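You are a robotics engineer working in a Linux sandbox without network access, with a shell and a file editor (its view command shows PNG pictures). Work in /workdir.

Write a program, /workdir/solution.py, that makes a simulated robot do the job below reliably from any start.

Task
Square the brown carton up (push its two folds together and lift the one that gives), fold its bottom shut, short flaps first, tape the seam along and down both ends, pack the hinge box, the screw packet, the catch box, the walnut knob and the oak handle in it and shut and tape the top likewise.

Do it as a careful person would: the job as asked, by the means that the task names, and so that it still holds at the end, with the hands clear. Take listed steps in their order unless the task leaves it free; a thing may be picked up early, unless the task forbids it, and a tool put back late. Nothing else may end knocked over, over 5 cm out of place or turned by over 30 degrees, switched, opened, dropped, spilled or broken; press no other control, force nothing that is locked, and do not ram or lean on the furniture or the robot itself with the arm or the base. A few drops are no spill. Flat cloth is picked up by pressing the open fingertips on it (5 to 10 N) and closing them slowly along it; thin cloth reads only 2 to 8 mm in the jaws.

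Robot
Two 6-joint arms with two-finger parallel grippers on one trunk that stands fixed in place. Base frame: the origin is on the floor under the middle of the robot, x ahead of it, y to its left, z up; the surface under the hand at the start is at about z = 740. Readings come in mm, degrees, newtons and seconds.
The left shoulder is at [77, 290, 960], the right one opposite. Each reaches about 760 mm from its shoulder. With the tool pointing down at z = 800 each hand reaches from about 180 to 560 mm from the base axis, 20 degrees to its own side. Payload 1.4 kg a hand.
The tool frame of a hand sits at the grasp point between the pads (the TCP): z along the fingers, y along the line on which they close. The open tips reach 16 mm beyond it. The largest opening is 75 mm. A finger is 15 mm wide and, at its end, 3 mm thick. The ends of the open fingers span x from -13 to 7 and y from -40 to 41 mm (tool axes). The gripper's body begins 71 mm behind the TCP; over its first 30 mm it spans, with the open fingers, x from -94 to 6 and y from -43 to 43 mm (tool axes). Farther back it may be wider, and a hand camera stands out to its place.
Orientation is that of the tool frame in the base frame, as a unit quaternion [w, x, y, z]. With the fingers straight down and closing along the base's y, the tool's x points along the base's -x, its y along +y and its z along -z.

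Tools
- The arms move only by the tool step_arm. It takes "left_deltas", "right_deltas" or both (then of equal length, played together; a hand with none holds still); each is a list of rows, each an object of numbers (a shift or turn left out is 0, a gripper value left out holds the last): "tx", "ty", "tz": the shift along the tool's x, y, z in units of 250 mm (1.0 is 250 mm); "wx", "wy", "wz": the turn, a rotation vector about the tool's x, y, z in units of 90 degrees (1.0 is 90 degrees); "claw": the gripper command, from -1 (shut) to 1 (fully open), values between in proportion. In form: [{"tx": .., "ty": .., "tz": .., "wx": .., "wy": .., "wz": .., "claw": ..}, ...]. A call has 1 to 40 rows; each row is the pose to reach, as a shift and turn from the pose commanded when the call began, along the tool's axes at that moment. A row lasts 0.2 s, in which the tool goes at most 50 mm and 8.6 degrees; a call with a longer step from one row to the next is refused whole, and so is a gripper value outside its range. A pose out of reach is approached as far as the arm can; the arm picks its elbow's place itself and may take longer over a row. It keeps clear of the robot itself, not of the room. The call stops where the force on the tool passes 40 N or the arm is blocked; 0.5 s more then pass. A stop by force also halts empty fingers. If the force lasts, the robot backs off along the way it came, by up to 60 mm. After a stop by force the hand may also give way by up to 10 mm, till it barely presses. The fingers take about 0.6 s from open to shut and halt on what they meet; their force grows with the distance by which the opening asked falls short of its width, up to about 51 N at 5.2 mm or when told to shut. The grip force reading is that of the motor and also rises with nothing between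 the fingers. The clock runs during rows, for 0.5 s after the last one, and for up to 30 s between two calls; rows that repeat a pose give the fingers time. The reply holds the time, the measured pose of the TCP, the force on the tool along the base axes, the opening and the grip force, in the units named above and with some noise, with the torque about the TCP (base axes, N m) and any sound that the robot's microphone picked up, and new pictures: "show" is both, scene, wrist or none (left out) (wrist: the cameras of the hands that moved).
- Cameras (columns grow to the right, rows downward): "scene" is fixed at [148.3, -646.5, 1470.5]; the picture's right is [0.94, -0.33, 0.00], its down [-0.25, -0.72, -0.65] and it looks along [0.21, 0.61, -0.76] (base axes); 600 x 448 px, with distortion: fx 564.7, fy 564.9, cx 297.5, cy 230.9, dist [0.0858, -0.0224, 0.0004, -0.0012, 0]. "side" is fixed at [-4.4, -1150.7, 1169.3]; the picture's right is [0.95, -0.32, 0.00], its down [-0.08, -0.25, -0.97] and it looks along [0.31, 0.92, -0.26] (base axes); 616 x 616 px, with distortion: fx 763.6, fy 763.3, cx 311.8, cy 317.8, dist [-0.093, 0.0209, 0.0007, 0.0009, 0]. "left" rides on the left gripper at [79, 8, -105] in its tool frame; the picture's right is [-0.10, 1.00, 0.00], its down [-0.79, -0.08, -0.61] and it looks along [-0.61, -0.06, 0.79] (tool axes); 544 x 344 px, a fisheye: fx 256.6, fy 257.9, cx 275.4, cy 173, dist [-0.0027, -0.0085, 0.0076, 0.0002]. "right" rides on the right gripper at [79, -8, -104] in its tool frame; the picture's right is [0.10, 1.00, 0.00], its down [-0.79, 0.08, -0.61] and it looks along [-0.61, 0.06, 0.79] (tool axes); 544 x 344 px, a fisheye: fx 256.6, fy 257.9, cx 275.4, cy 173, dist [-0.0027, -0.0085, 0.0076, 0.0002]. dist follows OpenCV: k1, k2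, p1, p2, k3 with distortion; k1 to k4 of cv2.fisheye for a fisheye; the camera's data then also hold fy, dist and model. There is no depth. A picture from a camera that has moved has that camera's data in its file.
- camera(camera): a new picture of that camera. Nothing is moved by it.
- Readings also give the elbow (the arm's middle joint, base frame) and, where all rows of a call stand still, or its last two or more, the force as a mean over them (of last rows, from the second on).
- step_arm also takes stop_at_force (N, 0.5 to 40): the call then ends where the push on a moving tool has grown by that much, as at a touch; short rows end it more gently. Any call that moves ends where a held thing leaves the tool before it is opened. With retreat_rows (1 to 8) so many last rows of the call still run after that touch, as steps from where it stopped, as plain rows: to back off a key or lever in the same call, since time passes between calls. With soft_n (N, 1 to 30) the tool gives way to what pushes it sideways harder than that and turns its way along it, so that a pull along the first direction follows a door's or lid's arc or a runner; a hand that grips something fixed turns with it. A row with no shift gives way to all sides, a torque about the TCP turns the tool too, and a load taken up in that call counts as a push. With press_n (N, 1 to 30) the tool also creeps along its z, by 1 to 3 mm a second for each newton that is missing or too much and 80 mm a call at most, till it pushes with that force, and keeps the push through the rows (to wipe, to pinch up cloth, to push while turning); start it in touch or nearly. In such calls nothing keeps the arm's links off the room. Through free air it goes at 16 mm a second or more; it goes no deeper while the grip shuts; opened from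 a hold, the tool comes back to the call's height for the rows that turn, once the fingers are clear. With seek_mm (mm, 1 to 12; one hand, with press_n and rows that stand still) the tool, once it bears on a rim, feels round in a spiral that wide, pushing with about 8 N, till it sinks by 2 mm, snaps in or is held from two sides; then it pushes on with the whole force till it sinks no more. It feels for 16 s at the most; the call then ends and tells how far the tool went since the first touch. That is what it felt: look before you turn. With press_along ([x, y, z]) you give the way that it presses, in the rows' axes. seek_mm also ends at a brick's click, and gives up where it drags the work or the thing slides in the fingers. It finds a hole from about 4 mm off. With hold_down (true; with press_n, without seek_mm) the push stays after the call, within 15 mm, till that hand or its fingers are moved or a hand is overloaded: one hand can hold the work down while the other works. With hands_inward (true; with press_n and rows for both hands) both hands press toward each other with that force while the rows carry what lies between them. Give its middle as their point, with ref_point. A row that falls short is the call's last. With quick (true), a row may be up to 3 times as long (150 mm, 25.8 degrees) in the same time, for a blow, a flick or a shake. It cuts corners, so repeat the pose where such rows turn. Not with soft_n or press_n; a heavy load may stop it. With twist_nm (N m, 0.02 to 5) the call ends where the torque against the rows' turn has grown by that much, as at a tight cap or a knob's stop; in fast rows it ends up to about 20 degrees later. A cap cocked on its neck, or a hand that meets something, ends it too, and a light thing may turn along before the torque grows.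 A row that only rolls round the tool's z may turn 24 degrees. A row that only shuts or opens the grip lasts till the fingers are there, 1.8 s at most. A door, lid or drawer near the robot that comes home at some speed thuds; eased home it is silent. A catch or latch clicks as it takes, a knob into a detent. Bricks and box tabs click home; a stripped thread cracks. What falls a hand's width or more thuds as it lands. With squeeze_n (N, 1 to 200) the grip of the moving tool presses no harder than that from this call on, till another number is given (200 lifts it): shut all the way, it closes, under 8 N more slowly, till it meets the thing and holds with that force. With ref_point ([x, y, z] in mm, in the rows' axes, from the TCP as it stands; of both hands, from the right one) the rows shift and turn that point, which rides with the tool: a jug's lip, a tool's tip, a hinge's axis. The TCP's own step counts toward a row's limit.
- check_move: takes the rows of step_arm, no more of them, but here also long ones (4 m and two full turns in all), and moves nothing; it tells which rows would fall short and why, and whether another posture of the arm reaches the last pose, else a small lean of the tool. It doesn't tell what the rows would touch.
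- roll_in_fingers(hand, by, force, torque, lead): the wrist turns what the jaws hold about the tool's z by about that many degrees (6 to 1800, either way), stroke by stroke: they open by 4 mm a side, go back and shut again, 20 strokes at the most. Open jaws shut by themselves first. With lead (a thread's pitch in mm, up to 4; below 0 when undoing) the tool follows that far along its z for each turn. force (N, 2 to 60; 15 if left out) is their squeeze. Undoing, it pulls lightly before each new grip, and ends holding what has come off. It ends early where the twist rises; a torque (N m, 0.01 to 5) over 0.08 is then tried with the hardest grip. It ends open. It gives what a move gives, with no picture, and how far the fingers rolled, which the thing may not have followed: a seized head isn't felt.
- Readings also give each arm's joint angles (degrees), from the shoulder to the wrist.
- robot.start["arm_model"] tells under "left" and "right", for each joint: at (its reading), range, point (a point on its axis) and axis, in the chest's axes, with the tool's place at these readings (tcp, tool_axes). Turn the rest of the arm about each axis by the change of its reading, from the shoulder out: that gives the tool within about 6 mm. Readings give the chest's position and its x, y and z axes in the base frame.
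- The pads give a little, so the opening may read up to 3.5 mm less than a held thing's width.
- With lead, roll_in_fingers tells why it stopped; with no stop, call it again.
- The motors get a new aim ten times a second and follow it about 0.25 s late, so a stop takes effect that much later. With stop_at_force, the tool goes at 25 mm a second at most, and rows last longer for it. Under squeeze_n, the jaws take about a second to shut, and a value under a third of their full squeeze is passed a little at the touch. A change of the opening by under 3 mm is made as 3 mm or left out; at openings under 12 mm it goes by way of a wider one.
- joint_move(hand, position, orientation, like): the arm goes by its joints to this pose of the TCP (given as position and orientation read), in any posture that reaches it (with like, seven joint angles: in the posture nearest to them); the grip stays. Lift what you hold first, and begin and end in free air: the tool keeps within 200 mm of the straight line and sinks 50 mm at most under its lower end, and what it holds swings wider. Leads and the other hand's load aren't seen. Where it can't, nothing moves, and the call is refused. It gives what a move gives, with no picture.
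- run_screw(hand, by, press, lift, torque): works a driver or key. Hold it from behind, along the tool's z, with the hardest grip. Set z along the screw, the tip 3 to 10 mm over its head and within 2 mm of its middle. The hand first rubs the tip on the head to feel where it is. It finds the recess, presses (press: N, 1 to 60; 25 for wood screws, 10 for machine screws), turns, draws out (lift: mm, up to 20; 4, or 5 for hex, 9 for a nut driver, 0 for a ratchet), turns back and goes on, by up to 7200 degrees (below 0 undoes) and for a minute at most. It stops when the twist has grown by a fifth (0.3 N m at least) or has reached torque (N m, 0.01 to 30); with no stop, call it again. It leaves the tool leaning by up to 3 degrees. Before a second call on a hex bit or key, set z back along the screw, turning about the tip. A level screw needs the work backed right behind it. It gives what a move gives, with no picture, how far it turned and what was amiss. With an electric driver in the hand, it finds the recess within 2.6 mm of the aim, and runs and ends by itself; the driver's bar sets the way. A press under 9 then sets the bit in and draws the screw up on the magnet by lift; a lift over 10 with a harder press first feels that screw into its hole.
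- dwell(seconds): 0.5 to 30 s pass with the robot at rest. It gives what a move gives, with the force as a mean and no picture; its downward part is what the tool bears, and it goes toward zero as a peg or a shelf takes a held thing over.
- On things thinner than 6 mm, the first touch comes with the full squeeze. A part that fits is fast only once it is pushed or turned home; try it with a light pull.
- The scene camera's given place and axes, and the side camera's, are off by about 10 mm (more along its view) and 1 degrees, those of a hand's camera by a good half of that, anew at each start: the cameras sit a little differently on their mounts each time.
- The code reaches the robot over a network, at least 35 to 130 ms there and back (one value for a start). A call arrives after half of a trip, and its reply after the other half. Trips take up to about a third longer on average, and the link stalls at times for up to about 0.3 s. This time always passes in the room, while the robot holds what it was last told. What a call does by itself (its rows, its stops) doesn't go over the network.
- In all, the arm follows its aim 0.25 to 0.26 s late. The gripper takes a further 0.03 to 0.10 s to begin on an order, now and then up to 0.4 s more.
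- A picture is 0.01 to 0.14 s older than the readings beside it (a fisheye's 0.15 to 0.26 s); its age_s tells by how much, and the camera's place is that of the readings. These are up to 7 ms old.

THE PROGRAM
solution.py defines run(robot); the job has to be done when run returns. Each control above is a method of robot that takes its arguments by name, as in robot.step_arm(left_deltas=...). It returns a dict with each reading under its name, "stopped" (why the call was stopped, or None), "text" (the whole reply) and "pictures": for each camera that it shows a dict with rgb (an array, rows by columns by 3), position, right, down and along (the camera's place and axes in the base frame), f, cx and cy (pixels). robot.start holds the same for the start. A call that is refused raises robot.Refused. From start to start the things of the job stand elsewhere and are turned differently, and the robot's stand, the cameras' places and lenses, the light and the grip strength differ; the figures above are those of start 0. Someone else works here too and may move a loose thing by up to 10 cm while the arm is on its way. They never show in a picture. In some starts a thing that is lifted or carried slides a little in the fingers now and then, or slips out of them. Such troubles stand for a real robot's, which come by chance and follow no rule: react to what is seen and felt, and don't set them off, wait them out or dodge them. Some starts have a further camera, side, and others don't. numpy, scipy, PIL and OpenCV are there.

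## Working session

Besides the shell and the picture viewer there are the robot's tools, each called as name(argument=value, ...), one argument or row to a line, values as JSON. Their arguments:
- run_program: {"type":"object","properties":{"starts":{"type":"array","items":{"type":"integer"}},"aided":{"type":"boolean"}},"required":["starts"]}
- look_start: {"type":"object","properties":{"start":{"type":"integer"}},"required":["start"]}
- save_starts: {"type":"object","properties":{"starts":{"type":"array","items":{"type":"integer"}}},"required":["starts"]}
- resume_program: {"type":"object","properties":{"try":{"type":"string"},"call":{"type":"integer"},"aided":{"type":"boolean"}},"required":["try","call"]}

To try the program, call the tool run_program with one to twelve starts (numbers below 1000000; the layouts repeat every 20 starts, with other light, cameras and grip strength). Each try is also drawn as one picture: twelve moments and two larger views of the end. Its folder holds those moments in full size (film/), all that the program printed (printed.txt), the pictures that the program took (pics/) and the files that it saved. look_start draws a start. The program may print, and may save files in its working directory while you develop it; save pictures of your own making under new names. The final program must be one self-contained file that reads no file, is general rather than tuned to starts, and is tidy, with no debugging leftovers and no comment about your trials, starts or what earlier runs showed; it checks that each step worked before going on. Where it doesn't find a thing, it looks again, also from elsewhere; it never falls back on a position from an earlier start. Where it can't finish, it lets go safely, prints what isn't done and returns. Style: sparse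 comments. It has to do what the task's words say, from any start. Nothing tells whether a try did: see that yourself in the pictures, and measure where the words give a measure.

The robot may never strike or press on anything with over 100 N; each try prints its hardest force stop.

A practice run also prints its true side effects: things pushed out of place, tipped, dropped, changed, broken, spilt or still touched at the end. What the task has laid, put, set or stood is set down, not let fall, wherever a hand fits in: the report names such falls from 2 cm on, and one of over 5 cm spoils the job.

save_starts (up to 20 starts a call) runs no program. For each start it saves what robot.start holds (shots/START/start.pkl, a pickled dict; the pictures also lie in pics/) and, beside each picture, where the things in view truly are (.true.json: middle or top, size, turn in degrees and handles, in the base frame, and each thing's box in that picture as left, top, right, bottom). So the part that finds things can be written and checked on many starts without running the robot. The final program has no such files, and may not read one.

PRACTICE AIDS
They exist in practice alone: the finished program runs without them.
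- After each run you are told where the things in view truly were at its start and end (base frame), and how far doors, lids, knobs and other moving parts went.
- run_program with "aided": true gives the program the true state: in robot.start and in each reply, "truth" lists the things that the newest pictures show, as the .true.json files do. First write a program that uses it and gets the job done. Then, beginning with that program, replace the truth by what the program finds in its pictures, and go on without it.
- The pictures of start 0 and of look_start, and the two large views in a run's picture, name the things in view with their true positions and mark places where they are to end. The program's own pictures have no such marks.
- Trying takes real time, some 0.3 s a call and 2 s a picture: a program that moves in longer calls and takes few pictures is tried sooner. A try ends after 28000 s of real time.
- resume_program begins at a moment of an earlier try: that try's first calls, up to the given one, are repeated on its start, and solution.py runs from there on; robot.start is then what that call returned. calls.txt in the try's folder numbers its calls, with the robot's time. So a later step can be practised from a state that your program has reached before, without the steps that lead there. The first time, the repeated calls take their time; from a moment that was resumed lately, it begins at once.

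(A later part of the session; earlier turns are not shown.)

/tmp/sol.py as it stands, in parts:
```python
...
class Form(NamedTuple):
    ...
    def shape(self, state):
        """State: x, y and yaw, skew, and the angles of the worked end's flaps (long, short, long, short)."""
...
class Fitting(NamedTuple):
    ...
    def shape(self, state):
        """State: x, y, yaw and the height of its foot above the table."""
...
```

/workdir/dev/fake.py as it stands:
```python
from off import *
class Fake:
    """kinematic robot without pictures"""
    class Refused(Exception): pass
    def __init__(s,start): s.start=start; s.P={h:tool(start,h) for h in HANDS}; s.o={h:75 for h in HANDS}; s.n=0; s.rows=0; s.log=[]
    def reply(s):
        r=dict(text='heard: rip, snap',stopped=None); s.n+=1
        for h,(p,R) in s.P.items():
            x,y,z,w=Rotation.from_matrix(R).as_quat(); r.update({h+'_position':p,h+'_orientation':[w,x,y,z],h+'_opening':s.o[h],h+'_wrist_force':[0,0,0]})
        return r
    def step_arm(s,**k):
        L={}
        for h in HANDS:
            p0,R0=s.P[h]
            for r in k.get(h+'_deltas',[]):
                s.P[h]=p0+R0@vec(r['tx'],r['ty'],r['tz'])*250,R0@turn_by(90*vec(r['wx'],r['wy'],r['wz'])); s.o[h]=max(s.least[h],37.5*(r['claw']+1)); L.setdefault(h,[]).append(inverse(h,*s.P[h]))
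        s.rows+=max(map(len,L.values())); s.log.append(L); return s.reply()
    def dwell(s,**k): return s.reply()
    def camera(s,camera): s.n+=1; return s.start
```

```bash
cd /workdir && cat src/80_job.py
```

```text
# ---------------------------------------------------------------- the job

NEAR_RISE = 32


def choose(options, spare, enough=12):
    """The first option with enough room to spare, else the roomiest."""
    best = None
    for option in options:
        room = spare(option)
        if room >= enough:
            return option, room
        if best is None or room > best[1]:
            best = option, room
    return best


class Job:
    def __init__(self, robot):
        self.rig = Rig(robot)
        self.survey = Survey(self.rig)
        self.gun_home = self.gun_grip = self.taken_at = None
        self.taped = set()
        self.unpacked = list(FITTINGS)

    @property
    def box(self):
        return Box(*self.survey.box[:3], 0 if self.survey.form.lying else self.survey.form.rim)

    def spare(self, paths, *touched, load=None, other=None):
        solids = self.rig.obstacles("table", *touched) + [solid(0 * Z, -2e3, 2e3, -2e3, 2e3, -500, -14)]
        return min(self.rig.ease(hand, aim, solids, load, other) for hand, path in paths.items() for aim in path)

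    def approach(self, **aims):
        self.rig.travel(**aims)
        self.survey.confirm_carton()

    def first_look(self):
        self.survey.calibrate()
        self.gun_home = self.survey.find_gun()
        self.survey.find_fittings()
        self.rig.room["board"] = [solid(state, -62, 62, -62, 62, 0, 8) for state in self.survey.fittings.values()]

    # ------------------------------------------------------------ where to work

    def room_to_work(self, box):
        """Room to spare in all that is still to be done to the box where it stands."""
        rig, load = self.rig, WORK_GRIP.load
        room = min(self.spare(both(box.short, (-35, 52, 20), (38, -36), (11, -36, 17)), "carton"),
                   self.spare(both(box.long, (90, 52), (23, 6)), "carton"))
        if room < -10:
            return room
        gun = [box.roll(WORK_GRIP, *step) for step in ((130, -45, 90), (-108, -46, NEAR_RISE), (-108, -46, 62))]
        sides = rim_of(placed(box, block(-95, 95, -65, 65, 20, 20)), 5)
        room = min(room, self.spare({"right": gun}, "carton", "gun", load=load),
                   distances(sides, rig.obstacles("table", "carton", "board")).min() - 30,
                   distances(sides - 16 * Z, rig.obstacles("table", "carton")).min())
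        for hold, step in ((box.straddle(5), (40, 17, 72)), (box.hold(90, 40), (-85, 14, 42)), (box.hold(20, 4), (-85, 14, 42))):
            beside = rig.spheres("right", rig.posture("right", box.roll(WORK_GRIP, *step)), 22, load)
            room = min(room, self.spare({"left": [hold]}, "carton", other=beside))
        if box.rim == UPRIGHT.rim and self.unpacked:
            room = min(room, self.spare({"left": [box.inside(58, -20, -58, 19), box.inside(-62, -20, -58, -6),
                                                  box.inside(-15, -15, 105, 20)]},
                                        "carton"))
        return room

    def workplace(self, form):
        spots = [Box(x, y, yaw, form.rim) for x in range(370, 460, 20) for y in range(-180, -10, 20) for yaw in (-44, -48)]
        box, room = choose(spots, self.room_to_work, np.inf)
        LOG("workplace", box, room)
        return box

    def cramped(self):
        room = self.room_to_work(self.box)
        LOG("room to work", room)
        return room < 4 and room < self.room_to_work(self.workplace(self.survey.form)) - 8

    def move_box(self):
        self.carry(self.workplace(self.survey.form), self.survey.form.rim - 22)

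    def carry(self, goal, height):
        """Take the box by its end walls between both hands and put it elsewhere."""
        rig, box = self.rig, self.box
        box, goal = box._replace(rim=height), goal._replace(rim=height)
        self.approach(**{hand: box.end(hand, 0, 25, 40) for hand in HANDS})
        rig.glide(step=8, **both(box.end, (0, 0, 15), (0, 0), (0, 0, 0, 6), (0, 12, 0, 6)))
        self.bear(box, goal, 0, 12)
        rig.glide(step=8, **both(goal.end, (0, -1, 0, 6), (0, 0), (0, 15, 40)))
        self.survey.find_box(self.survey.form, np.r_[goal[:3], self.survey.box[3:]])

    def bear(self, box, goal, across, up):
        stations = [Box(*between) for between in np.linspace(box, goal, 5)[1:]]
        self.rig.glide(step=10, **{hand: [station.end(hand, across, up, 0, 6) for station in stations] for hand in HANDS})

    # ------------------------------------------------------------ squaring up

    def room_to_square(self, flat):
        left, right = Fold("left", flat), Fold("right", flat)
        poses = {"left": [left.outside(18, 0), left.outside(18, 50), left.squeeze(0, 28)],
                 "right": [right.outside(18, 0), right.outside(18, 50), right.squeeze(0, 28), right.squeeze(90, 5),
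                           right.squeeze(138, 0, 6, 36, 108, 10)]}
        swept = rim_of(placed(flat, block(-125, 224, -114, 114, 4, 4)[4:5]), 8)
        room = distances(swept, self.rig.obstacles("table", "carton")).min() - 5
        pinch = Box(*flat, 0).pinch(-20, -102, 132, 45, 35, 60)
        return room if room < 0 else min(room, self.spare(poses, "carton"),
                                         self.spare({"left": [pinch, pinch.backed(50)]}, "carton") - 8)

    def place_flat(self):
        """Slide the flat carton between both hands to where they have room to square it."""
        rig, flat = self.rig, self.survey.find_flat()
        LOG("room to square", self.room_to_square(flat))
        if self.room_to_square(flat) >= 6:
            return
        spots = [vec(x, y, yaw) for x in range(360, 450, 20) for y in range(-190, -50, 20) for yaw in range(-104, -70, 8)]
        goal, room = choose(sorted(spots, key=lambda spot: norm((spot - flat) * (1, 1, 2))), self.room_to_square, 13)
        LOG("flat goal", goal, room)
        stances = sorted(itertools.product((30, 15, 42, 0, -15), range(-45, 46, 15), (0, -40, 40, -80, 80)),
                         key=lambda stance: abs(stance[0] - 30) + abs(stance[1]) + abs(stance[2]))

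        def spare(fold):
            return self.spare({fold.hand: [fold.outside(14, 0), fold.outside(14, 50),
                                           fold._replace(flat=goal).outside(14, 0)]}, "carton")

        folds = [choose([Fold(hand, flat, 2, *stance) for stance in stances], spare, 10) for hand in HANDS]
        LOG("stances", [(*fold[3:], round(room)) for fold, room in folds])
        folds = self.reach_folds([fold for fold, _ in folds], 14)
        self.squeeze(folds, (0, 0), (0, 6))
        rig.glide(step=8, **{fold.hand: [fold._replace(flat=spot).squeeze(0, 6) for spot in np.linspace(flat, goal, 5)]
                             + [fold._replace(flat=goal).outside(*step) for step in ((8, 3), (14, 50))] for fold in folds})
        rig.room["carton"], self.survey.flat = [bounds(goal, flat_shape(goal))], goal
        self.survey.find_flat()

    def reach_folds(self, folds, gap):
        self.approach(**{fold.hand: fold.outside(gap, 50) for fold in folds})
        felt = self.rig.settle(**{fold.hand: fold.outside(gap, 4) for fold in folds})
        folds = [fold._replace(floor=felt[fold.hand].point[2] - TABLE) for fold in folds]
        LOG("floor", *[fold.floor for fold in folds], *self.rig.force.values(), *self.rig.opening.values())
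        if max(fold.floor for fold in folds) > 10:
            raise Failed("the fingertips did not reach the table beside the carton")
        self.rig.glide(step=5, **{fold.hand: fold.outside(gap - 4, 2 - SIDE[fold.hand]) for fold in folds})
        return folds

    def squeeze(self, folds, *steps):
        """Gives the way from the left fingertips to the right ones, in the carton's axes."""
        self.rig.glide(step=6, spin=2, **{fold.hand: [fold.squeeze(*step) for step in steps] for fold in folds})
        return (self.rig.where("right").point - self.rig.where("left").point) @ turn(Z, folds[0].flat[2])

    def lift_fold(self, folds, up):
        """Push the folds together, `up` mm over the table, and lift. Pushed off its crease, a fold stays locked."""
        before = self.squeeze(folds, (0, 0, up), (0, 10, up))
        PEEK("push", up, before, self.rig.where("right").point[2] - TABLE - folds[1].floor, *self.rig.force.values())
        for force, rise in ((18, 1), (25, 4), (30, 8)):
            if before[0] < 308:
                return False
            before = self.squeeze(folds, (0, force, up + rise))
            PEEK("push", force, before, *self.rig.force.values())
        rising = (0, 29, up + 13), (8, 22), (12, 19), (17, 16), (23, 14), (30, 12)
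        after = self.squeeze(folds, *rising)
        PEEK("thirty", norm(before) - norm(after), after, *self.rig.force.values())
        if 4 < norm(before) - norm(after) < 20:
            return True
        self.squeeze(folds, (15, 10), (0, 6))
        return False

    def square(self):
        rig = self.rig
        self.place_flat()
        for up in (4.5, 6.5, 2.5, 8, 5):
            folds = left, right = self.reach_folds([Fold(hand, self.survey.flat) for hand in HANDS], 18)
            if self.lift_fold(folds, up):
                break
            self.back_off()
            self.place_flat()
        else:
            raise Failed("the carton's fold did not give")
        self.survey.expect(SLEEVE, np.r_[left.flat, -5, np.zeros(4)])
        self.squeeze(folds, (40, 10), (50, 8), (60, 7), (70, 6), (80, 5), (86, 5), (86, 4, 3, 12, 130, 1),
                     (86, 4, 3, 24, 130, 1), (86, 4, 3, 36, 130, 1), (88, 4, 3, 36, 120, 2), (92, 4, 3, 36, 108, 5),
                     (100, 3, 4, 36, 106, 9))
        PEEK("cradle", rig.force["right"])
        rig.glide(step=25, left=[left.outside(25, 20), left.outside(60, 80), left.outside(125, 120)])
        rig.glide(step=6, right=[right.squeeze(angle, 0, 6, 36, 108, 10) for angle in (110, 120, 130, 138)])
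        rig.wait(6)
        PEEK("over", rig.force["right"])
        rig.glide(step=8, right=[*(right.squeeze(angle, 0, 6, 36, 108, 3) for angle in range(130, 80, -10)),
                                 right.squeeze(76, 0, 18, 36, 112), right.aim(150, 190, opening=36)])
        self.survey.find_box()

    def back_off(self):
        rig = self.rig
        for hand in HANDS:
            here = rig.where(hand)
            ways = [here.backed(back).moved(up * Z) for back, up in ((40, 45), (70, 0), (0, 50), (25, 0), (0, 0))]
            way = choose(ways, lambda aim: rig.ease(hand, aim, rig.room["body"], rig.load[hand], rig.other_arm(hand)), 0)[0]
            rig.glide(**{hand: [here, way]})

    # ------------------------------------------------------------ standing the box up and turning it over

    def upend(self):
        """Pinch the lying box's upper flap, lift till the box hangs from it, and set it down at the workplace."""
        form = INVERTED if self.survey.form == SLEEVE else UPRIGHT
        rig, goal = self.rig, self.workplace(form)
        height = form.rim + FLAP - 12

        def path(option):
            pitch, swing, along = option
            box, (skew, _, _, flap, _) = self.box, self.survey.box[3:]
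            top, edge = 2 * HALF_WIDTH * heading(skew)[1], (FLAP - 12) * heading(flap)[0]
            grasp = box.pinch(along + top[0] / 2, -WALL / 2 - edge[0], top[1] + 2 - edge[1], pitch, swing, 60)
            along += top[0] / 2
            between, diagonal = Box(*np.mean([box, goal], axis=0)[:3], 0), vec(top[1], height - 2, 0)
            landing = [turn(Z, tilt) @ diagonal + vec(-top[1] / 2 - tilt / 2, -form.rim, 0) for tilt in (20, 13, 6, 0)]
            return [grasp.backed(50), grasp, box.pinch(along, -77, norm(diagonal) - 30, 35, swing),
                    between.pinch(along, 10, norm(diagonal) + 14, 8, swing),
                    goal.pinch(along, landing[0][0], landing[0][1] + 18, 3, swing),
                    *(goal.pinch(along, across, up, 3, swing) for across, up, _ in landing)]

        options = list(itertools.product((55, 45), (35, 50), (-20, 0)))
        option, room = choose(options, lambda option: self.spare({"left": path(option)}, "carton"), 16)
        LOG("pinch", option, room)
        if room < 12:
            self.carry(self.lying_place(), 95)
            option, room = choose(options, lambda option: self.spare({"left": path(option)}, "carton"), 16)
        before, grasp, *way = path(option)
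        self.survey.park("right")
        self.approach(left=before)
        rig.glide(left=grasp)
        rig.grip("left", 0, 25)
        PEEK("pinched", rig.opening["left"], rig.force["left"])
        if rig.opening["left"] < 1:
            raise Failed("the flap is not between the fingers")
        rig.load["left"] = Load(-2)
        self.survey.expect(form, np.r_[goal[:3], self.survey.box[3:]])
        rig.glide(step=15, spin=4, left=way[:3])
        PEEK("hang", rig.opening["left"], rig.force["left"])
        rig.glide(step=8, left=way[3:])
        PEEK("down", rig.opening["left"], rig.force["left"])
        rig.release("left", 50)
        rig.glide(step=20, left=way[-1]._replace(opening=50).backed(70))
        self.survey.find_box()

    def lying_place(self):
        """Where the lying box clears the placard and its flap is easy to pinch."""
        reach = self.survey.form.rim - WALL / 2

        def spare(box):
            corners = np.array([box.at(along, reach, 0) for along in (-95, 0, 95)])
            return min(self.spare({"left": [box.pinch(0, -102, 132, 45, 35, 60).backed(50)]}, "carton"),
                       distances(corners, self.rig.room["placard"]).min())

        return choose([Box(x, -110, -88, 0) for x in range(420, 350, -10)], spare, 30)[0]

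    def tip_over(self):
        """Lift the taped box by two off-centre points, so that it swings onto its side."""
        rig, box, goal = self.rig, self.box._replace(rim=0), self.lying_place()
        self.approach(**{hand: box.end(hand, -38, 123, 40) for hand in HANDS})
        rig.glide(step=7, **both(box.end, (-38, 100, 18), (-38, 100), (-38, 100, 0, 6)))
        PEEK("squeezed", *rig.force.values())
        rig.glide(step=6, **both(box.end, (0, 154, 0, 6)))
        PEEK("lifted", *rig.force.values())
        self.bear(box, goal, -16, 154)
        rig.glide(step=7, **both(goal.end, (-16, 103, 0, 6)))
        PEEK("lying", *rig.force.values())
        rig.glide(step=7, **both(goal.end, (-16, 103), (-16, 120, 40)))
        self.survey.find_box(ON_ITS_SIDE, np.r_[goal[:3], np.zeros(5)])

    # ------------------------------------------------------------ flaps

    def fold_short_flaps(self):
        """Fold both in at once, and crease them by closing the jaws on wall and flap."""
        rig, box = self.rig, self.box
        self.approach(left=box.short("left", -50, 100, 20), right=box.short("right", -45, 52, 20, across=-110))
        rig.glide(step=20, **both(box.short, (-38, 52, 20)))
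        PEEK("ready", *rig.force.values())
        rig.glide(step=10, **both(box.short, (0, 48, 30, 2), (20, 42, 50, 5, 2), (35, 30, 65, 3, 5), (42, 8, 75, 0, 6),
                                  (40, -15, 75, -2, 5), (38, -36, 75, -4, 4)))
        PEEK("in", *rig.force.values())
        widths = (45, 32, 17) if self.survey.form == INVERTED else (40, 32)
        rig.glide(rest=3, squeeze=200, **both(box.short, *[(width - 6, -36, width) for width in widths]))
        rig.wait(6)
        PEEK("pliers", *rig.force.values(), *rig.opening.values())
        rig.glide(rest=3, **both(box.short, (42, -34)))
        rig.glide(**both(box.short, (38, 26, 70), (-30, 40, 20)))
        rig.glide(step=25, left=box.short("left", -50, 100, 20), right=box.short("right", -45, 45, 20, across=-130))
        self.survey.box[[5, 7]] = 90
        self.survey.find_box()

    def fold_long_flaps(self):
        rig, box = self.rig, self.box
        self.approach(left=box.long("left", 115, 60), right=box.long("right", 130, 60))
        rig.glide(step=8, **both(box.long, (95, 50), (68, 52, 1), (58, 51, 5, 1), (50, 48, 6, 2), (40, 44, 6, 4),
                                 (33, 39, 5, 6), (27, 28, 4, 8), (24, 18, 2, 10), (23, 6, 0, 12)))
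        rig.wait(6)
        PEEK("pressed", *[box.local(rig.where(hand).point) for hand in HANDS], *rig.force.values())
        rig.glide(step=15, **both(box.long, (45, 55), (100, 75)))
        self.survey.box[[4, 6]] = 50
        self.survey.find_box()

    # ------------------------------------------------------------ the tape gun

    def take_gun(self, grip):
        rig, survey = self.rig, self.survey
        for _ in range(4):
            before = survey.gun
            rig.travel(right=grip.aim(before, 90, 60))
            if not survey.match_gun([rig.look("right")], before, 24):
                survey.find_gun()
            elif norm(survey.gun[:2] - before[:2]) < 12:
                break
        rig.glide(step=15, right=[grip.aim(survey.gun, up, 60) for up in (50, 0)])
        if not 17 < rig.grip("right", 0, 200) < 27:
            raise Failed("the gun's handle is not between the fingers")
        LOG("gun held", rig.opening["right"], rig.force["right"])
        rig.load["right"], self.gun_grip = grip.load, grip
        del rig.room["gun"]

    def lay_gun(self, state):
        rig, grip = self.rig, self.gun_grip
        rig.glide(step=8, right=[grip.aim(state, 15), grip.aim(state, 1)])
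        rig.load["right"] = None
        rig.glide(right=grip.aim(state, 1))
        LOG("gun laid", rig.force["right"])
        rig.grip("right", 60)
        rig.glide(step=20, right=grip.aim(state, 90, 60))
        self.survey.gun, rig.room["gun"] = state, gun_solids(state)

    def shift_gun(self, goal):
        """Lay the gun elsewhere, by a grip that suits both places."""
        grips = [GunGrip(vec(-48, -17, 25), lean(0, tilt)) for tilt in (15, 25, 35, 5)]
        grip, room = choose(grips, lambda grip: self.spare(
            {"right": [grip.aim(state, up, 60) for state in (self.survey.gun, goal) for up in (0, 90)]}, "gun"))
        LOG("shift", goal, room)
        self.take_gun(grip)
        start = self.survey.gun
        change = np.r_[goal[:2] - start[:2], wrap(goal[2] - start[2])]
        self.rig.glide(right=[grip.aim(start + share * change, 30) for share in (0, 0.5, 1)])
        self.lay_gun(goal)

    def gun_place(self):
        """The nearest way for the gun to lie in which the wrist can take it as it tapes."""
        gun, solids = self.survey.gun, self.rig.obstacles("table", "gun")

        def spare(state):
            return min(self.spare({"right": [WORK_GRIP.aim(state, up, 60) for up in (0, 90)]}, "gun"),
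                       (distances(placed(state, GUN_BALLS[:, :3]), solids) - GUN_BALLS[:, 3]).min() - 20)

        changes = sorted(itertools.product((0, -30, -60, -90), (0, -25, 25), range(0, 71, 5)),
                         key=lambda change: norm(vec(*change) * (0.5, 0.5, 1)))
        goal, room = choose([gun + change for change in changes], spare, 18)
        return gun if spare(gun) > min(4, room - 8) else goal

    def hold_flaps_down(self):
        rig, box = self.rig, self.box
        span = np.clip(2 * FLAP * (1 - heading(min(self.survey.box[4::2]))[0][1]) + 24, 50, 75)
        self.approach(left=box.straddle(80, 0, span))
        rig.glide(step=8, left=[box.straddle(50, 0, span), box.straddle(28, 4, 50), box.straddle(15, 10, 44),
                                box.straddle(5, 18)])
        return abs(box.local(rig.where("left").point)[2] - 4) < 14

    def roll(self, *steps, step=8):
        return self.rig.glide(step=step, spin=4, right=[self.box.roll(WORK_GRIP, *values) for values in steps])

    def lay_tape(self):
        """Roll up the far end, along the seam and down the near end, then tilt the gun till its blade cuts."""
        rig, box, roll = self.rig, self.box, self.roll

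        def peek(label):
            PEEK(label, box.local(rig.where("left").point), rig.force["left"],
                 box.local(rig.where("right", WORK_GRIP.local(ROLLER)).point), rig.force["right"])

        rig.travel(right=box.roll(WORK_GRIP, 150, -20, 90, across=-30))
        for push in (-6, -8, -10):
            roll((130, -46, 90), step=15)
            roll((110, -46, 90, push))
            peek("press")
            if "rip" in roll((110, -5, 88, push)):
                break
        else:
            raise Failed("the tape's end did not stick")
        roll((106, 10, 84, -4), (99, 19, 80, -2, 2), (87, 18, 76, -2, 8), (50, 17, 72, -3, 12))
        rig.glide(step=25, left=[box.straddle(3, along=-68), box.straddle(30, along=-75, across=20),
                                 box.hold(110, 40, along=-40, swing=25), box.hold(90, 40)])
        roll((0, 15, 60, -3, 10), (-40, 15, 50, -3, 10), (-75, 15, 42, -3, 10), step=10)
        rig.glide(step=10, left=[box.hold(20, 25), box.hold(20, 4, 16)])
        peek("end")
        roll((-95, 12, 38, -2, 6), step=6)
        for push in range(-1, -9, -1):
            roll((-106, 3, 35, push, 4), step=6)
            LOG("edge", push, box.local(rig.where("right", WORK_GRIP.local(ROLLER)).point))
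            if box.local(rig.where("right", WORK_GRIP.local(ROLLER)).point)[2] < -2:
                break
        roll((-108, -8, 34, 0, 4), (-108, -12, NEAR_RISE, 4, 3), (-108, -14, NEAR_RISE, 7, 2),
             (-108, -46, NEAR_RISE, 7, 2), step=6)
        peek("down")
        heard = roll((-108, -46, 48, 6, 2), (-108, -46, 62, 6, 2))
        for rise in (67, 72, 77):
            if "snap" not in heard:
                heard = roll((-108, -48, rise, 6, 3))
        roll((-140, -44, 55))
        rig.glide(step=25, left=[box.hold(30, 30), box.hold(150, 80, along=-10, swing=25)])
        roll((-130, 50, 60), (60, 50, 70, 0, 0, -80), step=25)

    def tape(self):
        rig, survey = self.rig, self.survey
        self.take_gun(WORK_GRIP)
        rig.glide(step=15, right=WORK_GRIP.aim(survey.gun, 90))
        if not self.hold_flaps_down():
            raise Failed("the flaps do not lie flat under the fingers")
        self.lay_tape()
        survey.box[4:] = 90
        rig.travel(right=WORK_GRIP.aim(survey.gun, 90))
        self.lay_gun(survey.gun)
        survey.find_box()
        if min(survey.box[4:]) > 66 and survey.tape_seen(self.box):
            self.taped.add(survey.form)

    # ------------------------------------------------------------ packing

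    def grasp_of(self, fitting):
        state, (length, width, height) = self.survey.fittings[fitting], fitting.size
        az = azimuth(placed(state, 0 * Z) - SHOULDER["left"])
        yaws = (az, az - 40, az + 40) if length == width else (state[2], state[2] + 180)

        def aim(option):
            yaw, tilt, sway = option
            ahead = heading(yaw)[0]
            point = placed(state, (state[3] + max(height - 15, height / 3)) * Z) - max(0, length / 2 - 32) * ahead
            return Aim(point, turn(ahead, sway) @ lean(yaw, tilt), width + 26 - abs(sway) / 4)

        options = sorted(itertools.product(yaws, range(-12, 61, 8), range(-32, 33, 8)),
                         key=lambda option: abs(option[1] - 12) + 3 * abs(option[2]) + abs(wrap(option[0] - az)) / 20)
        option, room = choose(options, lambda option: self.spare(
            {"left": [aim(option), aim(option).backed(45).moved(25 * Z)]}, fitting.name, "board"), 8)
        LOG("grasp", fitting.name, vec(*option), room)
        return aim(option)

    def find_next(self):
        """A fitting that fell from over the open box and is nowhere round it lies inside."""
        fitting = self.unpacked[0]
        self.survey.park("right")
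        if found := self.survey.find_again(fitting):
            self.unpacked[0] = found
        elif (abs(self.box.local(self.survey.last_seen[fitting.name])[:2]) < (HALF_LENGTH + 30, HALF_WIDTH + 30)).all():
            self.unpacked.pop(0)

    def pick(self, fitting):
        """Take a fitting up; gives its corners in tool axes."""
        rig, survey, (length, width, height) = self.rig, self.survey, fitting.size
        rig.travel(left=self.grasp_of(fitting).backed(45).moved(25 * Z)._replace(opening=75))
        seen = survey.confirm_fitting(fitting)
        grasp = self.grasp_of(fitting)
        corners = (fitting.shape(survey.fittings.pop(fitting)).reshape(-1, 3) - grasp.tcp) @ grasp.axes
        if not seen:
            raise Failed(f"the {fitting.name} is not under the hand")
        rig.glide(left=[grasp.backed(35), grasp])
        held = rig.grip("left", 0, 15)
        LOG("held", held, rig.force["left"])
        if not min(width, height) - 8 < held < max(width, height) + 8:
            raise Failed(f"the {fitting.name} is not between the fingers")
        del rig.room[fitting.name]
        cover = np.array([[x * (length - width) / 2, 0, 15, width / 2 + 8] for x in (-1, 0, 1)])
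        rig.load["left"], self.taken_at = Load(held, 1, 15 * Z, cover), grasp._replace(opening=0)
        rig.glide(step=20, left=self.taken_at.backed(30).moved(50 * Z))
        return corners

    def pack(self):
        rig, box, fitting = self.rig, self.box, self.unpacked[0]
        sway = np.clip(fitting.along / 4, -12, 15)

        def inside(*place):
            return choose([box.inside(*place, sway + more) for more in range(40)],
                          lambda aim: rig.ease("left", aim, rig.room["body"]), 20)[0]

        self.survey.park("right")
        corners, slot = self.pick(fitting), vec(fitting.along, -20, fitting.base + 8 - box.rim)
        place = slot + 20 * Z
        for _ in range(2):
            aim = inside(*place)
            spots = box.local(aim.point + corners @ aim.axes.T)
            place += slot - (spots[:, 0].mean(), slot[1], spots[:, 2].min())
        way = [inside(-15, -15, 112), inside(0.3 * place[0] - 5, -17, 45), aim.moved(box.at(*place) - aim.point + 40 * Z)]
        self.approach(left=way[0])
        try:
            rig.glide(step=15, left=way[1:])
            for down in (16, 24, 30, 35, 40):
                rig.glide(step=5, left=way[2].moved(-down * Z))
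                LOG("lower", down, box.local(rig.where("left", 0 * Z).point) - place, rig.force["left"])
                if rig.force["left"][2] > 6:
                    break
            rig.release("left", rig.opening["left"] + 10)
        except Slipped:
            pass
        finally:
            rig.glide(step=20, left=[aim._replace(opening=rig.asked["left"]) for aim in way[::-1]])
        self.unpacked.remove(fitting)
        self.taken_at = None
        self.survey.find_box()
        LOG(*[WHERE(f.name) for f in FITTINGS[:5 - len(self.unpacked)]])

    # ------------------------------------------------------------ the whole job

    def next_step(self):
        """What the things' state, as last seen, calls for: a name and an action."""
        survey = self.survey
        if self.gun_home is None:
            return "look round", self.first_look
        if survey.lost:
            return "find the carton again", self.recover
        if survey.form is None:
            return "square the carton", self.square
        end = "top" if INVERTED in self.taped else "bottom"
        if survey.form.lying:
            return f"turn the {end} up", self.upend
        if survey.form == INVERTED and end == "top":
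            return "tip the carton over", self.tip_over
        if survey.form in self.taped:
            if norm(survey.gun[:2] - self.gun_home[:2]) > 20 or abs(wrap(survey.gun[2] - self.gun_home[2])) > 10:
                return "put the tape gun back", functools.partial(self.shift_gun, self.gun_home)
            return None
        if self.cramped():
            return f"make room at the {end}", self.move_box
        if end == "top" and self.unpacked:
            fitting = self.unpacked[0]
            if fitting not in survey.fittings:
                return f"find the {fitting.name}", self.find_next
            return f"pack the {fitting.name}", self.pack
        if min(survey.box[5::2]) < 40:
            return f"fold the short {end} flaps", self.fold_short_flaps
        if min(survey.box[4::2]) < 33:
            return f"fold the long {end} flaps", self.fold_long_flaps
        if (place := self.gun_place()) is not survey.gun:
            return "turn the tape gun", functools.partial(self.shift_gun, place)
        return f"tape the {end}", self.tape

    def let_go(self):
        """Put back whatever is held and draw the hands back."""
        rig, taken_at = self.rig, self.taken_at
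        if rig.load["right"]:
            self.back_off()
            self.survey.park("left")
            rig.travel(right=self.gun_grip.aim(self.survey.gun, 90))
            self.lay_gun(self.survey.gun)
        if taken_at and rig.load["left"]:
            rig.travel(left=taken_at.backed(30).moved(50 * Z))
            rig.glide(step=8, left=taken_at)
        if taken_at:
            self.survey.last_seen[self.unpacked[0].name], self.taken_at = placed(rig.where("left").point, 0 * Z), None
        for hand in HANDS:
            if rig.load[hand] or rig.opening[hand] > rig.asked[hand] + 1.5:
                rig.release(hand, min(rig.opening[hand] + 20, 75))
        self.back_off()

    def recover(self):
        self.let_go()
        self.survey.identify()
        if "gun" not in self.rig.room:
            self.survey.find_gun()

    def work(self):
        survey, tries = self.survey, collections.Counter()
        while step := self.next_step():
            name, action = step
            tries[name] += 1
            if tries[name] > (15 if survey.lost else 5):
                raise Failed(f"could not {name}")
            MARK(self, name)
            before = {survey.form: survey.box}
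            try:
                action()
            except Failed as failure:
                FAIL(name, failure)
                survey.lost = survey.lost or {**before, survey.form: survey.box}
        for hand in HANDS:
            survey.park(hand)
```

```bash
cd /workdir && cat dev/b.sh dev/mk.py dev/ed.py dev/l.sh dev/py; ls dev; cat dev/spy.py; cat dev/off.py
```

```text
#!/bin/bash
# b.sh [until] [run call]
cd /workdir
if [ -n "$2" ]; then echo "UNTIL='$1'; FROM=('$2','$3')" > /tmp/cfg.py; grep "^$3 ##" runs/$2/log.txt; else echo "UNTIL='$1'; FROM=None" > /tmp/cfg.py; fi
python3 dev/mk.py dev/spy.py /tmp/cfg.py dev/main.py && python3 -m py_compile solution.py
import glob,sys,types
def source(): return ''.join(open(f).read() for f in sorted(glob.glob('/workdir/src/*.py')))
def module():
    open('/tmp/sol.py','w').write(source()); sys.path.insert(0,'/tmp'); import sol; return sol
if __name__=='__main__':
    s=source()
    for f in sys.argv[1:]: s+='\n\n'+open(f).read()
    open('/workdir/solution.py','w').write(s); print(len(s.split('\n')),'lines')
else: module()
import glob
def sub(old,new,count=1):
    hits=[f for f in glob.glob('/workdir/src/*.py')+glob.glob('/workdir/dev/spy.py')+glob.glob('/workdir/dev/main.py') if old in open(f).read()]
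    assert len(hits)==1 and (count==0 or open(hits[0]).read().count(old)==count),(hits,old[:60],[open(h).read().count(old) for h in hits])
    s=open(hits[0]).read(); open(hits[0],'w').write(s.replace(old,new))
def method(name,new,file=None):
    """replace a def (method or function) by name"""
    import re
    hits=[]
    for f in glob.glob('/workdir/src/'+(file or '')+'*.py'):
        s=open(f).read()
        for m in re.finditer(r'^( *)def '+name+r'\(',s,re.M): hits.append((f,s,m))
    assert len(hits)==1,(name,[h[0] for h in hits])
    f,s,m=hits[0]; lines=s[m.start():].split('\n'); n=len(m.group(1)); k=1
    while k<len(lines) and (not lines[k].strip() or len(lines[k])-len(lines[k].lstrip())>n): k+=1
    while not lines[k-1].strip(): k-=1
    new=new.strip('\n')
    rest='\n'.join(lines[k:])
    open(f,'w').write(s[:m.start()]+(new+'\n'+rest if new else rest.lstrip('\n')))
#!/bin/bash
# l.sh run [from-label] [width]
sed -n "/${2:-.}/,\$p" /workdir/runs/$1/log.txt | sed -E 's/ +/ /g; s/\[ /[/g; s/ \]/]/g; s/([0-9])\. /\1 /g; s/([0-9])\.\]/\1]/g; s/[a-z]{2}-?[0-9]+\? //g; s/[bflr][bt]-?[0-2] //g; s/np.float64//g' | cut -c1-${3:-170}
#!/bin/bash
cd /workdir; PYTHONPATH=/workdir/dev:$PYTHONPATH exec python3 "$@"
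__pycache__
b.sh
crop.py
dry.py
ed.py
fake.py
first.pkl
fitk.py
job.py
kin.py
l.sh
lib.py
main.py
mk.py
mont.py
off.py
pc.py
py
spy.py
sv.py
unwrap.py
vis.py
zoom.py
import pickle,time,os,traceback,sys
np.set_printoptions(precision=1,suppress=True,linewidth=220)
SPY=None
def LOG(*a):
    s=' '.join(f'{x:.2f}' if isinstance(x,(float,np.floating)) else str(x) for x in a)
    if SPY: open('log.txt','a').write(f'{SPY.n} {s}\n')
    else: print(s)
def TRUE():
    if not SPY or not SPY.T: return ''
    s=SPY; c=s.T.get('brown carton',{})
    o=f"| C{c.get('centre')} y{c.get('yaw')} t{c.get('tilt')}{'' if 'brown carton' in s.fresh else '?'} ".replace('.0','')
    for k,t in sorted(s.T.items(),key=lambda kv:kv[0].split()[::-1]):
        if 'now' in t and 'back wall' not in k: o+=''.join(w[0] for w in k.split())[:2]+f"{t['now']:.0f}{'' if k in s.fresh else '?'} "
    return o
def PEEK(*a,cam='scene'):
    if SPY and SPY.aided: SPY.camera(cam); LOG(*a,TRUE())
    else: LOG(*a)
class Spy:
    def __init__(s,robot):
        s.r=robot; s.wrench=None; s.n=0; s.T={}; s.fresh=set(); s.Refused=robot.Refused; s.start=robot.start; s.aided='truth' in robot.start; s.see(robot.start)
    def see(s,r):
        if r.get('truth') and r.get('pictures'):
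            s.fresh={t['name'].replace('brown carton ','') for t in r['truth']}
            for t in r['truth']: s.T[t['name'].replace('brown carton ','')]=t
    def call(s,k,**kw):
        r=getattr(s.r,k)(**kw); s.n+=1; s.see(r)
        if k!='camera':
            s.wrench=[r.get(h+q) for h in HANDS for q in ('_wrist_force','_moment')]
            e=[l for l in r['text'].split('\n') if not l.startswith(('stops so far','clock','left_','right_','chest','left joints allow','right joints allow'))]
            if e: LOG('  >',' ; '.join(e)[:400])
        return r
    def camera(s,camera): return s.call('camera',camera=camera)
    def __getattr__(s,k): return lambda **kw: s.call(k,**kw)
def spy(robot):
    global SPY
    SPY=Spy(robot); os.makedirs('views',exist_ok=True); look=Rig.look
    def look2(rig,name,lens=None):
        v=look(rig,name,lens); v.n=SPY.n
        L={k:x for k,x in v.lens.items() if k!='rgb'}; L['jpg']=cv2.imencode('.jpg',v.lens['rgb'],[1,97,cv2.IMWRITE_JPEG_SAMPLING_FACTOR,cv2.IMWRITE_JPEG_SAMPLING_FACTOR_444])[1]
        pickle.dump((name,L,dict(rig.joints),dict(rig.opening),rig.calibration.values,rig.calibration.mount,SPY.T,SPY.fresh),open(f'views/{SPY.n:03d}_{name}.pkl','wb'))
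        return v
    Rig.look=look2
    return SPY
def WHERE(name):
    t=SPY.T.get(name) if SPY else None
    return f"| {t['centre']} {t['yaw']} t{t.get('tilt')}{'' if name in SPY.fresh else '?'}".replace('.0','') if t else ''
def BOX():
    K=('brown carton','back wall','left wall','right wall')
    if not SPY or any(k not in SPY.T for k in K): return ''
    P=[vec(*SPY.T[k]['centre']) for k in K]; F=[k in SPY.fresh for k in K]
    c=(P[2]+P[3])/2 if F[2] and F[3] else (P[0]+P[1])/2
    return f"| {c[:2]} {azimuth(P[3]-P[2]):.1f}{'' if all(F) else ''.join('01'[f] for f in F)}"
import io
class PK(pickle.Pickler):
    def persistent_id(s,o):
        if o is SPY: return 'SPY'
        if isinstance(o,type) and globals().get(o.__name__) is o and o.__module__==Aim.__module__: return o.__name__
class UP(pickle.Unpickler):
    def persistent_load(s,k): return globals()[k]
def MARK(job,label):
    os.makedirs('state',exist_ok=True); PK(open(f'state/{SPY.n}.pkl','wb')).dump((job,SPY.n,SPY.T)); LOG('##',label,round(time.time()-T0))
    if UNTIL and UNTIL in label: raise StopIteration
def FAIL(name,e):
    print('FAILED',SPY.n,name,str(e)[:60]); LOG('FAILED',name,e,[(f.name,f.lineno) for f in traceback.extract_tb(e.__traceback__)][1:]); PEEK('failed',SPY.wrench)
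def RESTORE(run,label):
    job,SPY.n,SPY.T=UP(open(f'/workdir/runs/{run}/state/{label}.pkl','rb')).load(); return job
T0=time.time()
import sys; sys.path.insert(0,'/workdir/dev')
import mk,pickle,json,time; from sol import *
np.set_printoptions(precision=1,suppress=True,linewidth=200)
def tool(r,h): w=r[h+'_orientation']; return vec(*r[h+'_position']),Rotation.from_quat([*w[1:],w[0]]).as_matrix()
def mkview(name,c,r,cal): return View(name,c,{h:inverse(h,*tool(r,h)) for h in HANDS},{h:r[h+'_opening'] for h in HANDS},cal)
def start(i):
    s=pickle.load(open(f'/workdir/shots/{i}/start.pkl','rb'))
    T={t['name']:t for j in (i%20,i%20+20) for c in('scene','left','right','side') for t in json.load(open(f'/workdir/shots/{j}/pics/000_{c}.true.json'))['things']}
    return s,T
def draw(v,faces,col=(0,255,0),im=None):
    im=v.lens['rgb'][...,::-1].copy() if im is None else im
    for o in project(v.lens,v.pose,rim_points(faces,6)).reshape(len(faces),-1,2):
        o=o[o[:,0]>-1e3]
        if len(o)>1: cv2.polylines(im,[np.int32(o*8)],True,col,1,cv2.LINE_AA,3)
    return im
def mont(ims,cols,size=(408,258),labels=None):
    ims=[cv2.resize(np.uint8(np.nan_to_num(i,nan=.25)*255)[...,None].repeat(3,2) if i.ndim==2 else i,size,interpolation=cv2.INTER_AREA) for i in ims]
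    for i,l in zip(ims,labels or []): cv2.putText(i,str(l),(3,16),0,.5,(0,255,255),2)
    while len(ims)%cols: ims.append(ims[0]*0)
    cv2.imwrite('/workdir/v/m.png',np.vstack([np.hstack(ims[i:i+cols]) for i in range(0,len(ims),cols)]))
def survey(run):
    V,values,mount,flat,T=pickle.load(open(f'/workdir/runs/{run}/survey.pkl','rb'))
    cal=Calibration(); cal.values=values; cal.mount=mount
    return [View(*v,cal) for v in V],cal,flat,T
import glob,sol
def LOG(*a): print(*[f'{x:.2f}' if isinstance(x,(float,np.floating)) else x for x in a])
sol.LOG=sol.PEEK=LOG; sol.TRUE=sol.BOX=sol.WHERE=lambda *a:""
def view(run,n,cal=None):
    name,L,j,o,values,mount,T,fresh=pickle.load(open(glob.glob(f'/workdir/runs/{run}/views/{n:03d}_*.pkl')[0],'rb'))
    L['rgb']=cv2.imdecode(L['jpg'],1)
    if cal is None: cal=Calibration(); cal.values=values; cal.mount=mount
    v=View(name,L,j,o,cal); v.T=T; v.fresh=fresh; v.q=j; v.n=n; return v
def numbers(run): return sorted({int(f.split('/')[-1][:3]) for f in glob.glob(f'/workdir/runs/{run}/views/*.pkl')})
import io,re,os
class _UP(pickle.Unpickler):
    def persistent_load(s,k): return getattr(sol,k,None)
def jobat(run,n): return _UP(open(f'/workdir/runs/{run}/state/{n}.pkl','rb')).load()[0]
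def steps(run): return [(int(m[1]),m[2]) for m in re.finditer(r'^(\d+) ## (.*) \d+$',open(f'/workdir/runs/{run}/log.txt').read(),re.M)]
def boxes(run): return [(int(m[1]),vec(*map(float,m[2].split())),m[3]) for m in re.finditer(r'^(\d+) box \[(.*?)\](.*)',open(f'/workdir/runs/{run}/log.txt').read(),re.M)]
def ortho(v,x0=100,x1=750,y0=-900,y1=-200,s=2,im=None):
    g=np.stack(np.meshgrid(np.arange(x1,x0,-s),np.arange(y1,y0,-s),[740.],indexing='ij'),-1)[:,:,0]
    o=sample(v.lens['rgb'][...,::-1].copy() if im is None else im,project(v.lens,v.pose,g))
    if im is None: o[(x1%100)//s::100//s,::4]=(0,255,0); o[::4,(y1%100)//s::100//s]=(0,255,0)
    return o
```

```bash
cd /workdir && cat dev/dry.py; cat dev/pc.py; ls runs | tail -20; cat runs/072_start4/log.txt | cut -c1-260 | tail -30; df -h . | tail -1
```

```text
import sys; sys.path.insert(0,'/workdir/dev')
from fake import *
old=pickle.load(open('/workdir/dev/first.pkl','rb'))
GUN={0:(329,-476,-7),1:(438,-567,22),2:(519,-542,-1),3:(406,-487,-2),4:(340,-502,-18),5:(525,-449,9),6:(471,-483,24),7:(69,-518,-21),8:(443,-552,20)}
out=[]
def L(*a):
    if a[0] in('room to square','flat goal','stances','workplace','pinch','ready','shift'): out.append(' '.join(f'{x:.0f}' if isinstance(x,float) else str(tuple(x)[:3]) if isinstance(x,Box) else str(x.round()) if isinstance(x,np.ndarray) else str(x)[:5] if isinstance(x,str) else str(x) for x in a))
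import traceback
def FAIL(n,e): out.append(f'FAILED {n} {e} {[(f.name,f.lineno) for f in traceback.extract_tb(e.__traceback__)][1:4]}'); raise Failed('x')
sol.FAIL=FAIL; sol.MARK=lambda *a:None; Survey.tape_seen=lambda *a:True
sol.LOG=L; sol.PEEK=lambda *a:None
Rig.settle=lambda s,force=3,**a:(s.glide(**a),a)[1]
Rig.look=lambda s,n,l=None: View(n,l,s.joints,dict(s.opening),s.calibration) if l else None
g0=Rig.grip
def grip(s,h,o,sq=None):
    s.robot.least[h]=0 if o else 22 if sq!=15 else s.robot.job.unpacked[0].size[1]; return g0(s,h,o,sq)
Rig.grip=grip
def find_box(s,form=None,guess=None):
    if form: s.expect(form,guess)
    s.all_views(placed(s.box,90*Z)); s.expect(s.form,s.box,4)
Survey.find_box=find_box; Survey.find_flat=lambda s:s.flat; Survey.find_gun=lambda s:s.gun
Survey.confirm_carton=Survey.confirm_fitting=Survey.match_gun=Survey.match_fitting=lambda *a:True
l0=Job.lift_fold; Job.lift_fold=lambda *a:l0(*a) or True
h0=Job.hold_flaps_down; Job.hold_flaps_down=lambda *a:h0(*a) or True
def mkjob(i):
    r=Fake(start(i)[0]); J=r.job=Job(r); r.least=dict.fromkeys(HANDS,0); S=J.survey; S.flat,_,_,J.rig.calibration.values,T=old[i]; S.map_room([J.rig.look(n,r.start['pictures'][n]) for n in('scene','right','left')]); J.rig.calibration.values=np.zeros(30)
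    S.gun=J.gun_home=vec(*GUN.get(i%20,(430,-520,5))); J.rig.room['gun']=gun_solids(S.gun)
    for F in FITTINGS: S.note(F,vec(*T[F.name]['centre'][:2],T[F.name]['yaw'],8))
    J.rig.room['board']=[solid(s,-62,62,-62,62,0,8) for s in S.fittings.values()]
    return J,r
if __name__=='__main__':
  for i in map(int,sys.argv[1:]):
    t=time.time(); J,r=mkjob(i); out.clear()
    try:
        n=''; J.work()
    except Failed as e:
        import traceback; out.append(f'FAILED {n} {e} {[(f.name,f.lineno) for f in traceback.extract_tb(e.__traceback__)][1:4]}')
    print(i,round(time.time()-t),'s',r.n,r.rows,'|',' | '.join(out).replace('. ',' ').replace('.]',']').replace('  ',' '))
"""pc.py run x0 y0 x1 y1 scale cols files... -> v/m.png (crops of pics/NNN_cam.png; -k = k-th last scene picture)"""
import sys,cv2,numpy as np,glob
run=sys.argv[1]; x0,y0,x1,y1=map(int,sys.argv[2:6]); s=float(sys.argv[6]); cols=int(sys.argv[7]); ims=[]
calls=open(f'/workdir/runs/{run}/calls.txt').read().split('\n')
cams=[int(l.split()[0]) for l in calls if l.endswith('camera')]
files=[f for f in sorted(glob.glob(f'/workdir/runs/{run}/pics/*.png'),key=lambda f:int(f.split('/')[-1].split('_')[0])) if not f.split('/')[-1].startswith('000')]
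M=dict(zip(cams[::-1],files[::-1]))
for a in sys.argv[8:]:
    im=cv2.imread(M[int(a)])[y0:y1,x0:x1]; c=np.zeros((y1-y0,x1-x0,3),np.uint8); c[:im.shape[0],:im.shape[1]]=im
    c=cv2.resize(c,None,fx=s,fy=s,interpolation=cv2.INTER_CUBIC if s>1 else cv2.INTER_AREA); cv2.putText(c,a,(3,16),0,.5,(0,255,255),2); ims.append(c)
while len(ims)%cols: ims.append(ims[0]*0)
cv2.imwrite('/workdir/v/m.png',np.vstack([np.hstack(ims[i:i+cols]) for i in range(0,len(ims),cols)]))
067_start1
068_start10
068_start2
068_start3
068_start4
069_start1
070_start0
070_start10
070_start2
070_start3
070_start4
071_start25
071_start26
071_start28
071_start29
071_start33
071_start34
071_start39
071_start4
072_start4
150 room to work 10.24
150 ## turn the tape gun 512
150 shift [ 330.7 -504.8  376.9] 7.33
152 gun [ 335.5 -505.8  341.9] 0.99 0.95 | [334, -498, 769] -17 t0
153   > stopped in row 9 (right hand): the force on the tool passed its limit at 41 N (the readings are from after the stop); the commanded pose is now the measured one
153 FAILED turn the tape gun a move ended early: stopped in row 9 (right hand): the force on the tool passed its limit at 41 N (the readings are from after the stop); the commanded pose is now the measured one [('shift_gun', 1614), ('take_gun', 1591), ('glide'
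154 failed [[0.0, 0.4, 0.3], [-0.02, -0.02, -0.02], [-0.2, -2.6, 4.0], [0.11, -0.23, -0.02]] | C[321, -221, 854] y-46 t90 bb53 fb53 lb100 rb102 bt1? ft0 lt1 rt0? lw87 rw87? 
154 ## find the carton again 526
/dev/vda        252G   10G   72G  13% /
```

```bash
cd /workdir && ls runs/072_start4 runs/072_start4/film runs/072_start4/pics | head -60; tail -8 runs/072_start4/calls.txt; cat runs/072_start4/printed.txt | tail -20; cat dev/main.py dev/fake.py
```

```text
runs/072_start4:
calls.txt
film
film.png
log.txt
pics
printed.txt
solution.py
state
views

runs/072_start4/film:
00_0s.png
01_27s.png
02_52s.png
03_77s.png
04_100s.png
05_122s.png
06_137s.png
07_167s.png
08_208s.png
09_250s.png
10_306s.png
11_327s.png

runs/072_start4/pics:
180_scene.json
180_scene.png
182_right.json
182_right.png
184_scene.json
184_scene.png
147 313.1 s camera
148 317.6 s step_arm
149 317.8 s camera
150 317.9 s camera
151 324.0 s step_arm
152 324.1 s camera
153 327.1 s step_arm
154 327.2 s camera
FAILED 153 turn the tape gun a move ended early: stopped in row 9 (right hand): the force
def run(robot):
    r=spy(robot); job=RESTORE(*FROM) if FROM else Job(r)
    try: job.work(); PEEK('## done')
    except StopIteration: pass
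    except Exception as e: FAIL('END',e)
from off import *
class Fake:
    """kinematic robot without pictures"""
    class Refused(Exception): pass
    def __init__(s,start): s.start=start; s.P={h:tool(start,h) for h in HANDS}; s.o={h:75 for h in HANDS}; s.n=0; s.rows=0; s.log=[]
    def reply(s):
        r=dict(text='heard: rip, snap',stopped=None); s.n+=1
        for h,(p,R) in s.P.items():
            x,y,z,w=Rotation.from_matrix(R).as_quat(); r.update({h+'_position':p,h+'_orientation':[w,x,y,z],h+'_opening':s.o[h],h+'_wrist_force':[0,0,0]})
        return r
    def step_arm(s,**k):
        L={}
        for h in HANDS:
            p0,R0=s.P[h]
            for r in k.get(h+'_deltas',[]):
                s.P[h]=p0+R0@vec(r['tx'],r['ty'],r['tz'])*250,R0@turn_by(90*vec(r['wx'],r['wy'],r['wz'])); s.o[h]=max(s.least[h],37.5*(r['claw']+1)); L.setdefault(h,[]).append(inverse(h,*s.P[h]))
        s.rows+=max(map(len,L.values())); s.log.append(L); return s.reply()
    def dwell(s,**k): return s.reply()
    def camera(s,camera): s.n+=1; return s.start
```

```bash
cd /workdir && python3 -c "
import cv2,numpy as np
a=cv2.imread('runs/072_start4/pics/182_right.png');b=cv2.imread('runs/072_start4/pics/184_scene.png');c=cv2.imread('runs/072_start4/film/11_327s.png')
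print(c.shape)
H=600
f=lambda i:cv2.resize(i,(int(i.shape[1]*H/i.shape[0]),H))
cv2.imwrite('v/m.png',np.hstack([f(b),f(c)]))"; grep -n "shift\|stopped\|FAILED\|gun" runs/071_start4/log.txt | cut -c1-200
```

```text
(400, 640, 3)
5:43 gun [ 330.7 -504.8  341.9] 0.55 0.53 | [334, -498, 769] -17 t0
50:150 ## turn the tape gun 502
51:150 shift [ 330.7 -504.8  376.9] 7.33
52:152 gun [ 335.3 -506.   341.9] 0.99 0.94 | [334, -498, 769] -17 t0
53:153   > stopped in row 9 (right hand): the force on the tool passed its limit at 43 N (the readings are from after the stop); the commanded pose is now the measured one
54:153 FAILED turn the tape gun a move ended early: stopped in row 9 (right hand): the force on the tool passed its limit at 43 N (the readings are from after the stop); the commanded pose is now the 
59:166 ## turn the tape gun 543
60:166 shift [ 335.3 -506.   376.9] 11.80
61:168 gun [ 335.7 -506.3  341.8] 0.99 0.95 | [335, -499, 769] -17 t0
62:169   > stopped in row 9 (right hand): the force on the tool passed its limit at 42 N (the readings are from after the stop); the commanded pose is now the measured one
63:169 FAILED turn the tape gun a move ended early: stopped in row 9 (right hand): the force on the tool passed its limit at 42 N (the readings are from after the stop); the commanded pose is now the 
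68:182 ## turn the tape gun 584
69:182 shift [ 335.7 -506.3  376.8] 12.26
70:184 gun [ 336.8 -506.4  341.8] 0.99 0.95 | [335, -499, 769] -17 t0
71:186 gun held 21.80 [ 0.  -0.4  3.2]
72:189 gun laid [ 1.5 -1.6  1.2]
75:193 gun [ 348.4 -505.5   15.5] 0.72 0.80 | [348, -500, 769] 17 t0
76:195 gun [ 348.6 -504.7   15.6] 0.77 0.81 | [348, -500, 769] 17 t0
77:197 gun held 21.80 [-1.3 -2.1  1.5]
89:226 gun laid [-0.4 -1.6  2.5]
188:424 gun [ 347.6 -508.4   14.2] 0.68 0.79 | [347, -503, 769] 15 t0
189:426 gun held 21.80 [-0.3  2.   2.3]
201:455 gun laid [-0.3  1.1 -1.1]
204:466 ## put the tape gun back 1570
205:466 shift [ 330.7 -504.8  341.9] 7.33
206:468 gun [ 350.8 -511.3   12.8] 0.99 0.97 | [347, -507, 769] 14 t0
207:470 gun held 22.20 [-6.6  4.3 27.2]
208:473 gun laid [-2.6  0.7 26.7]
```

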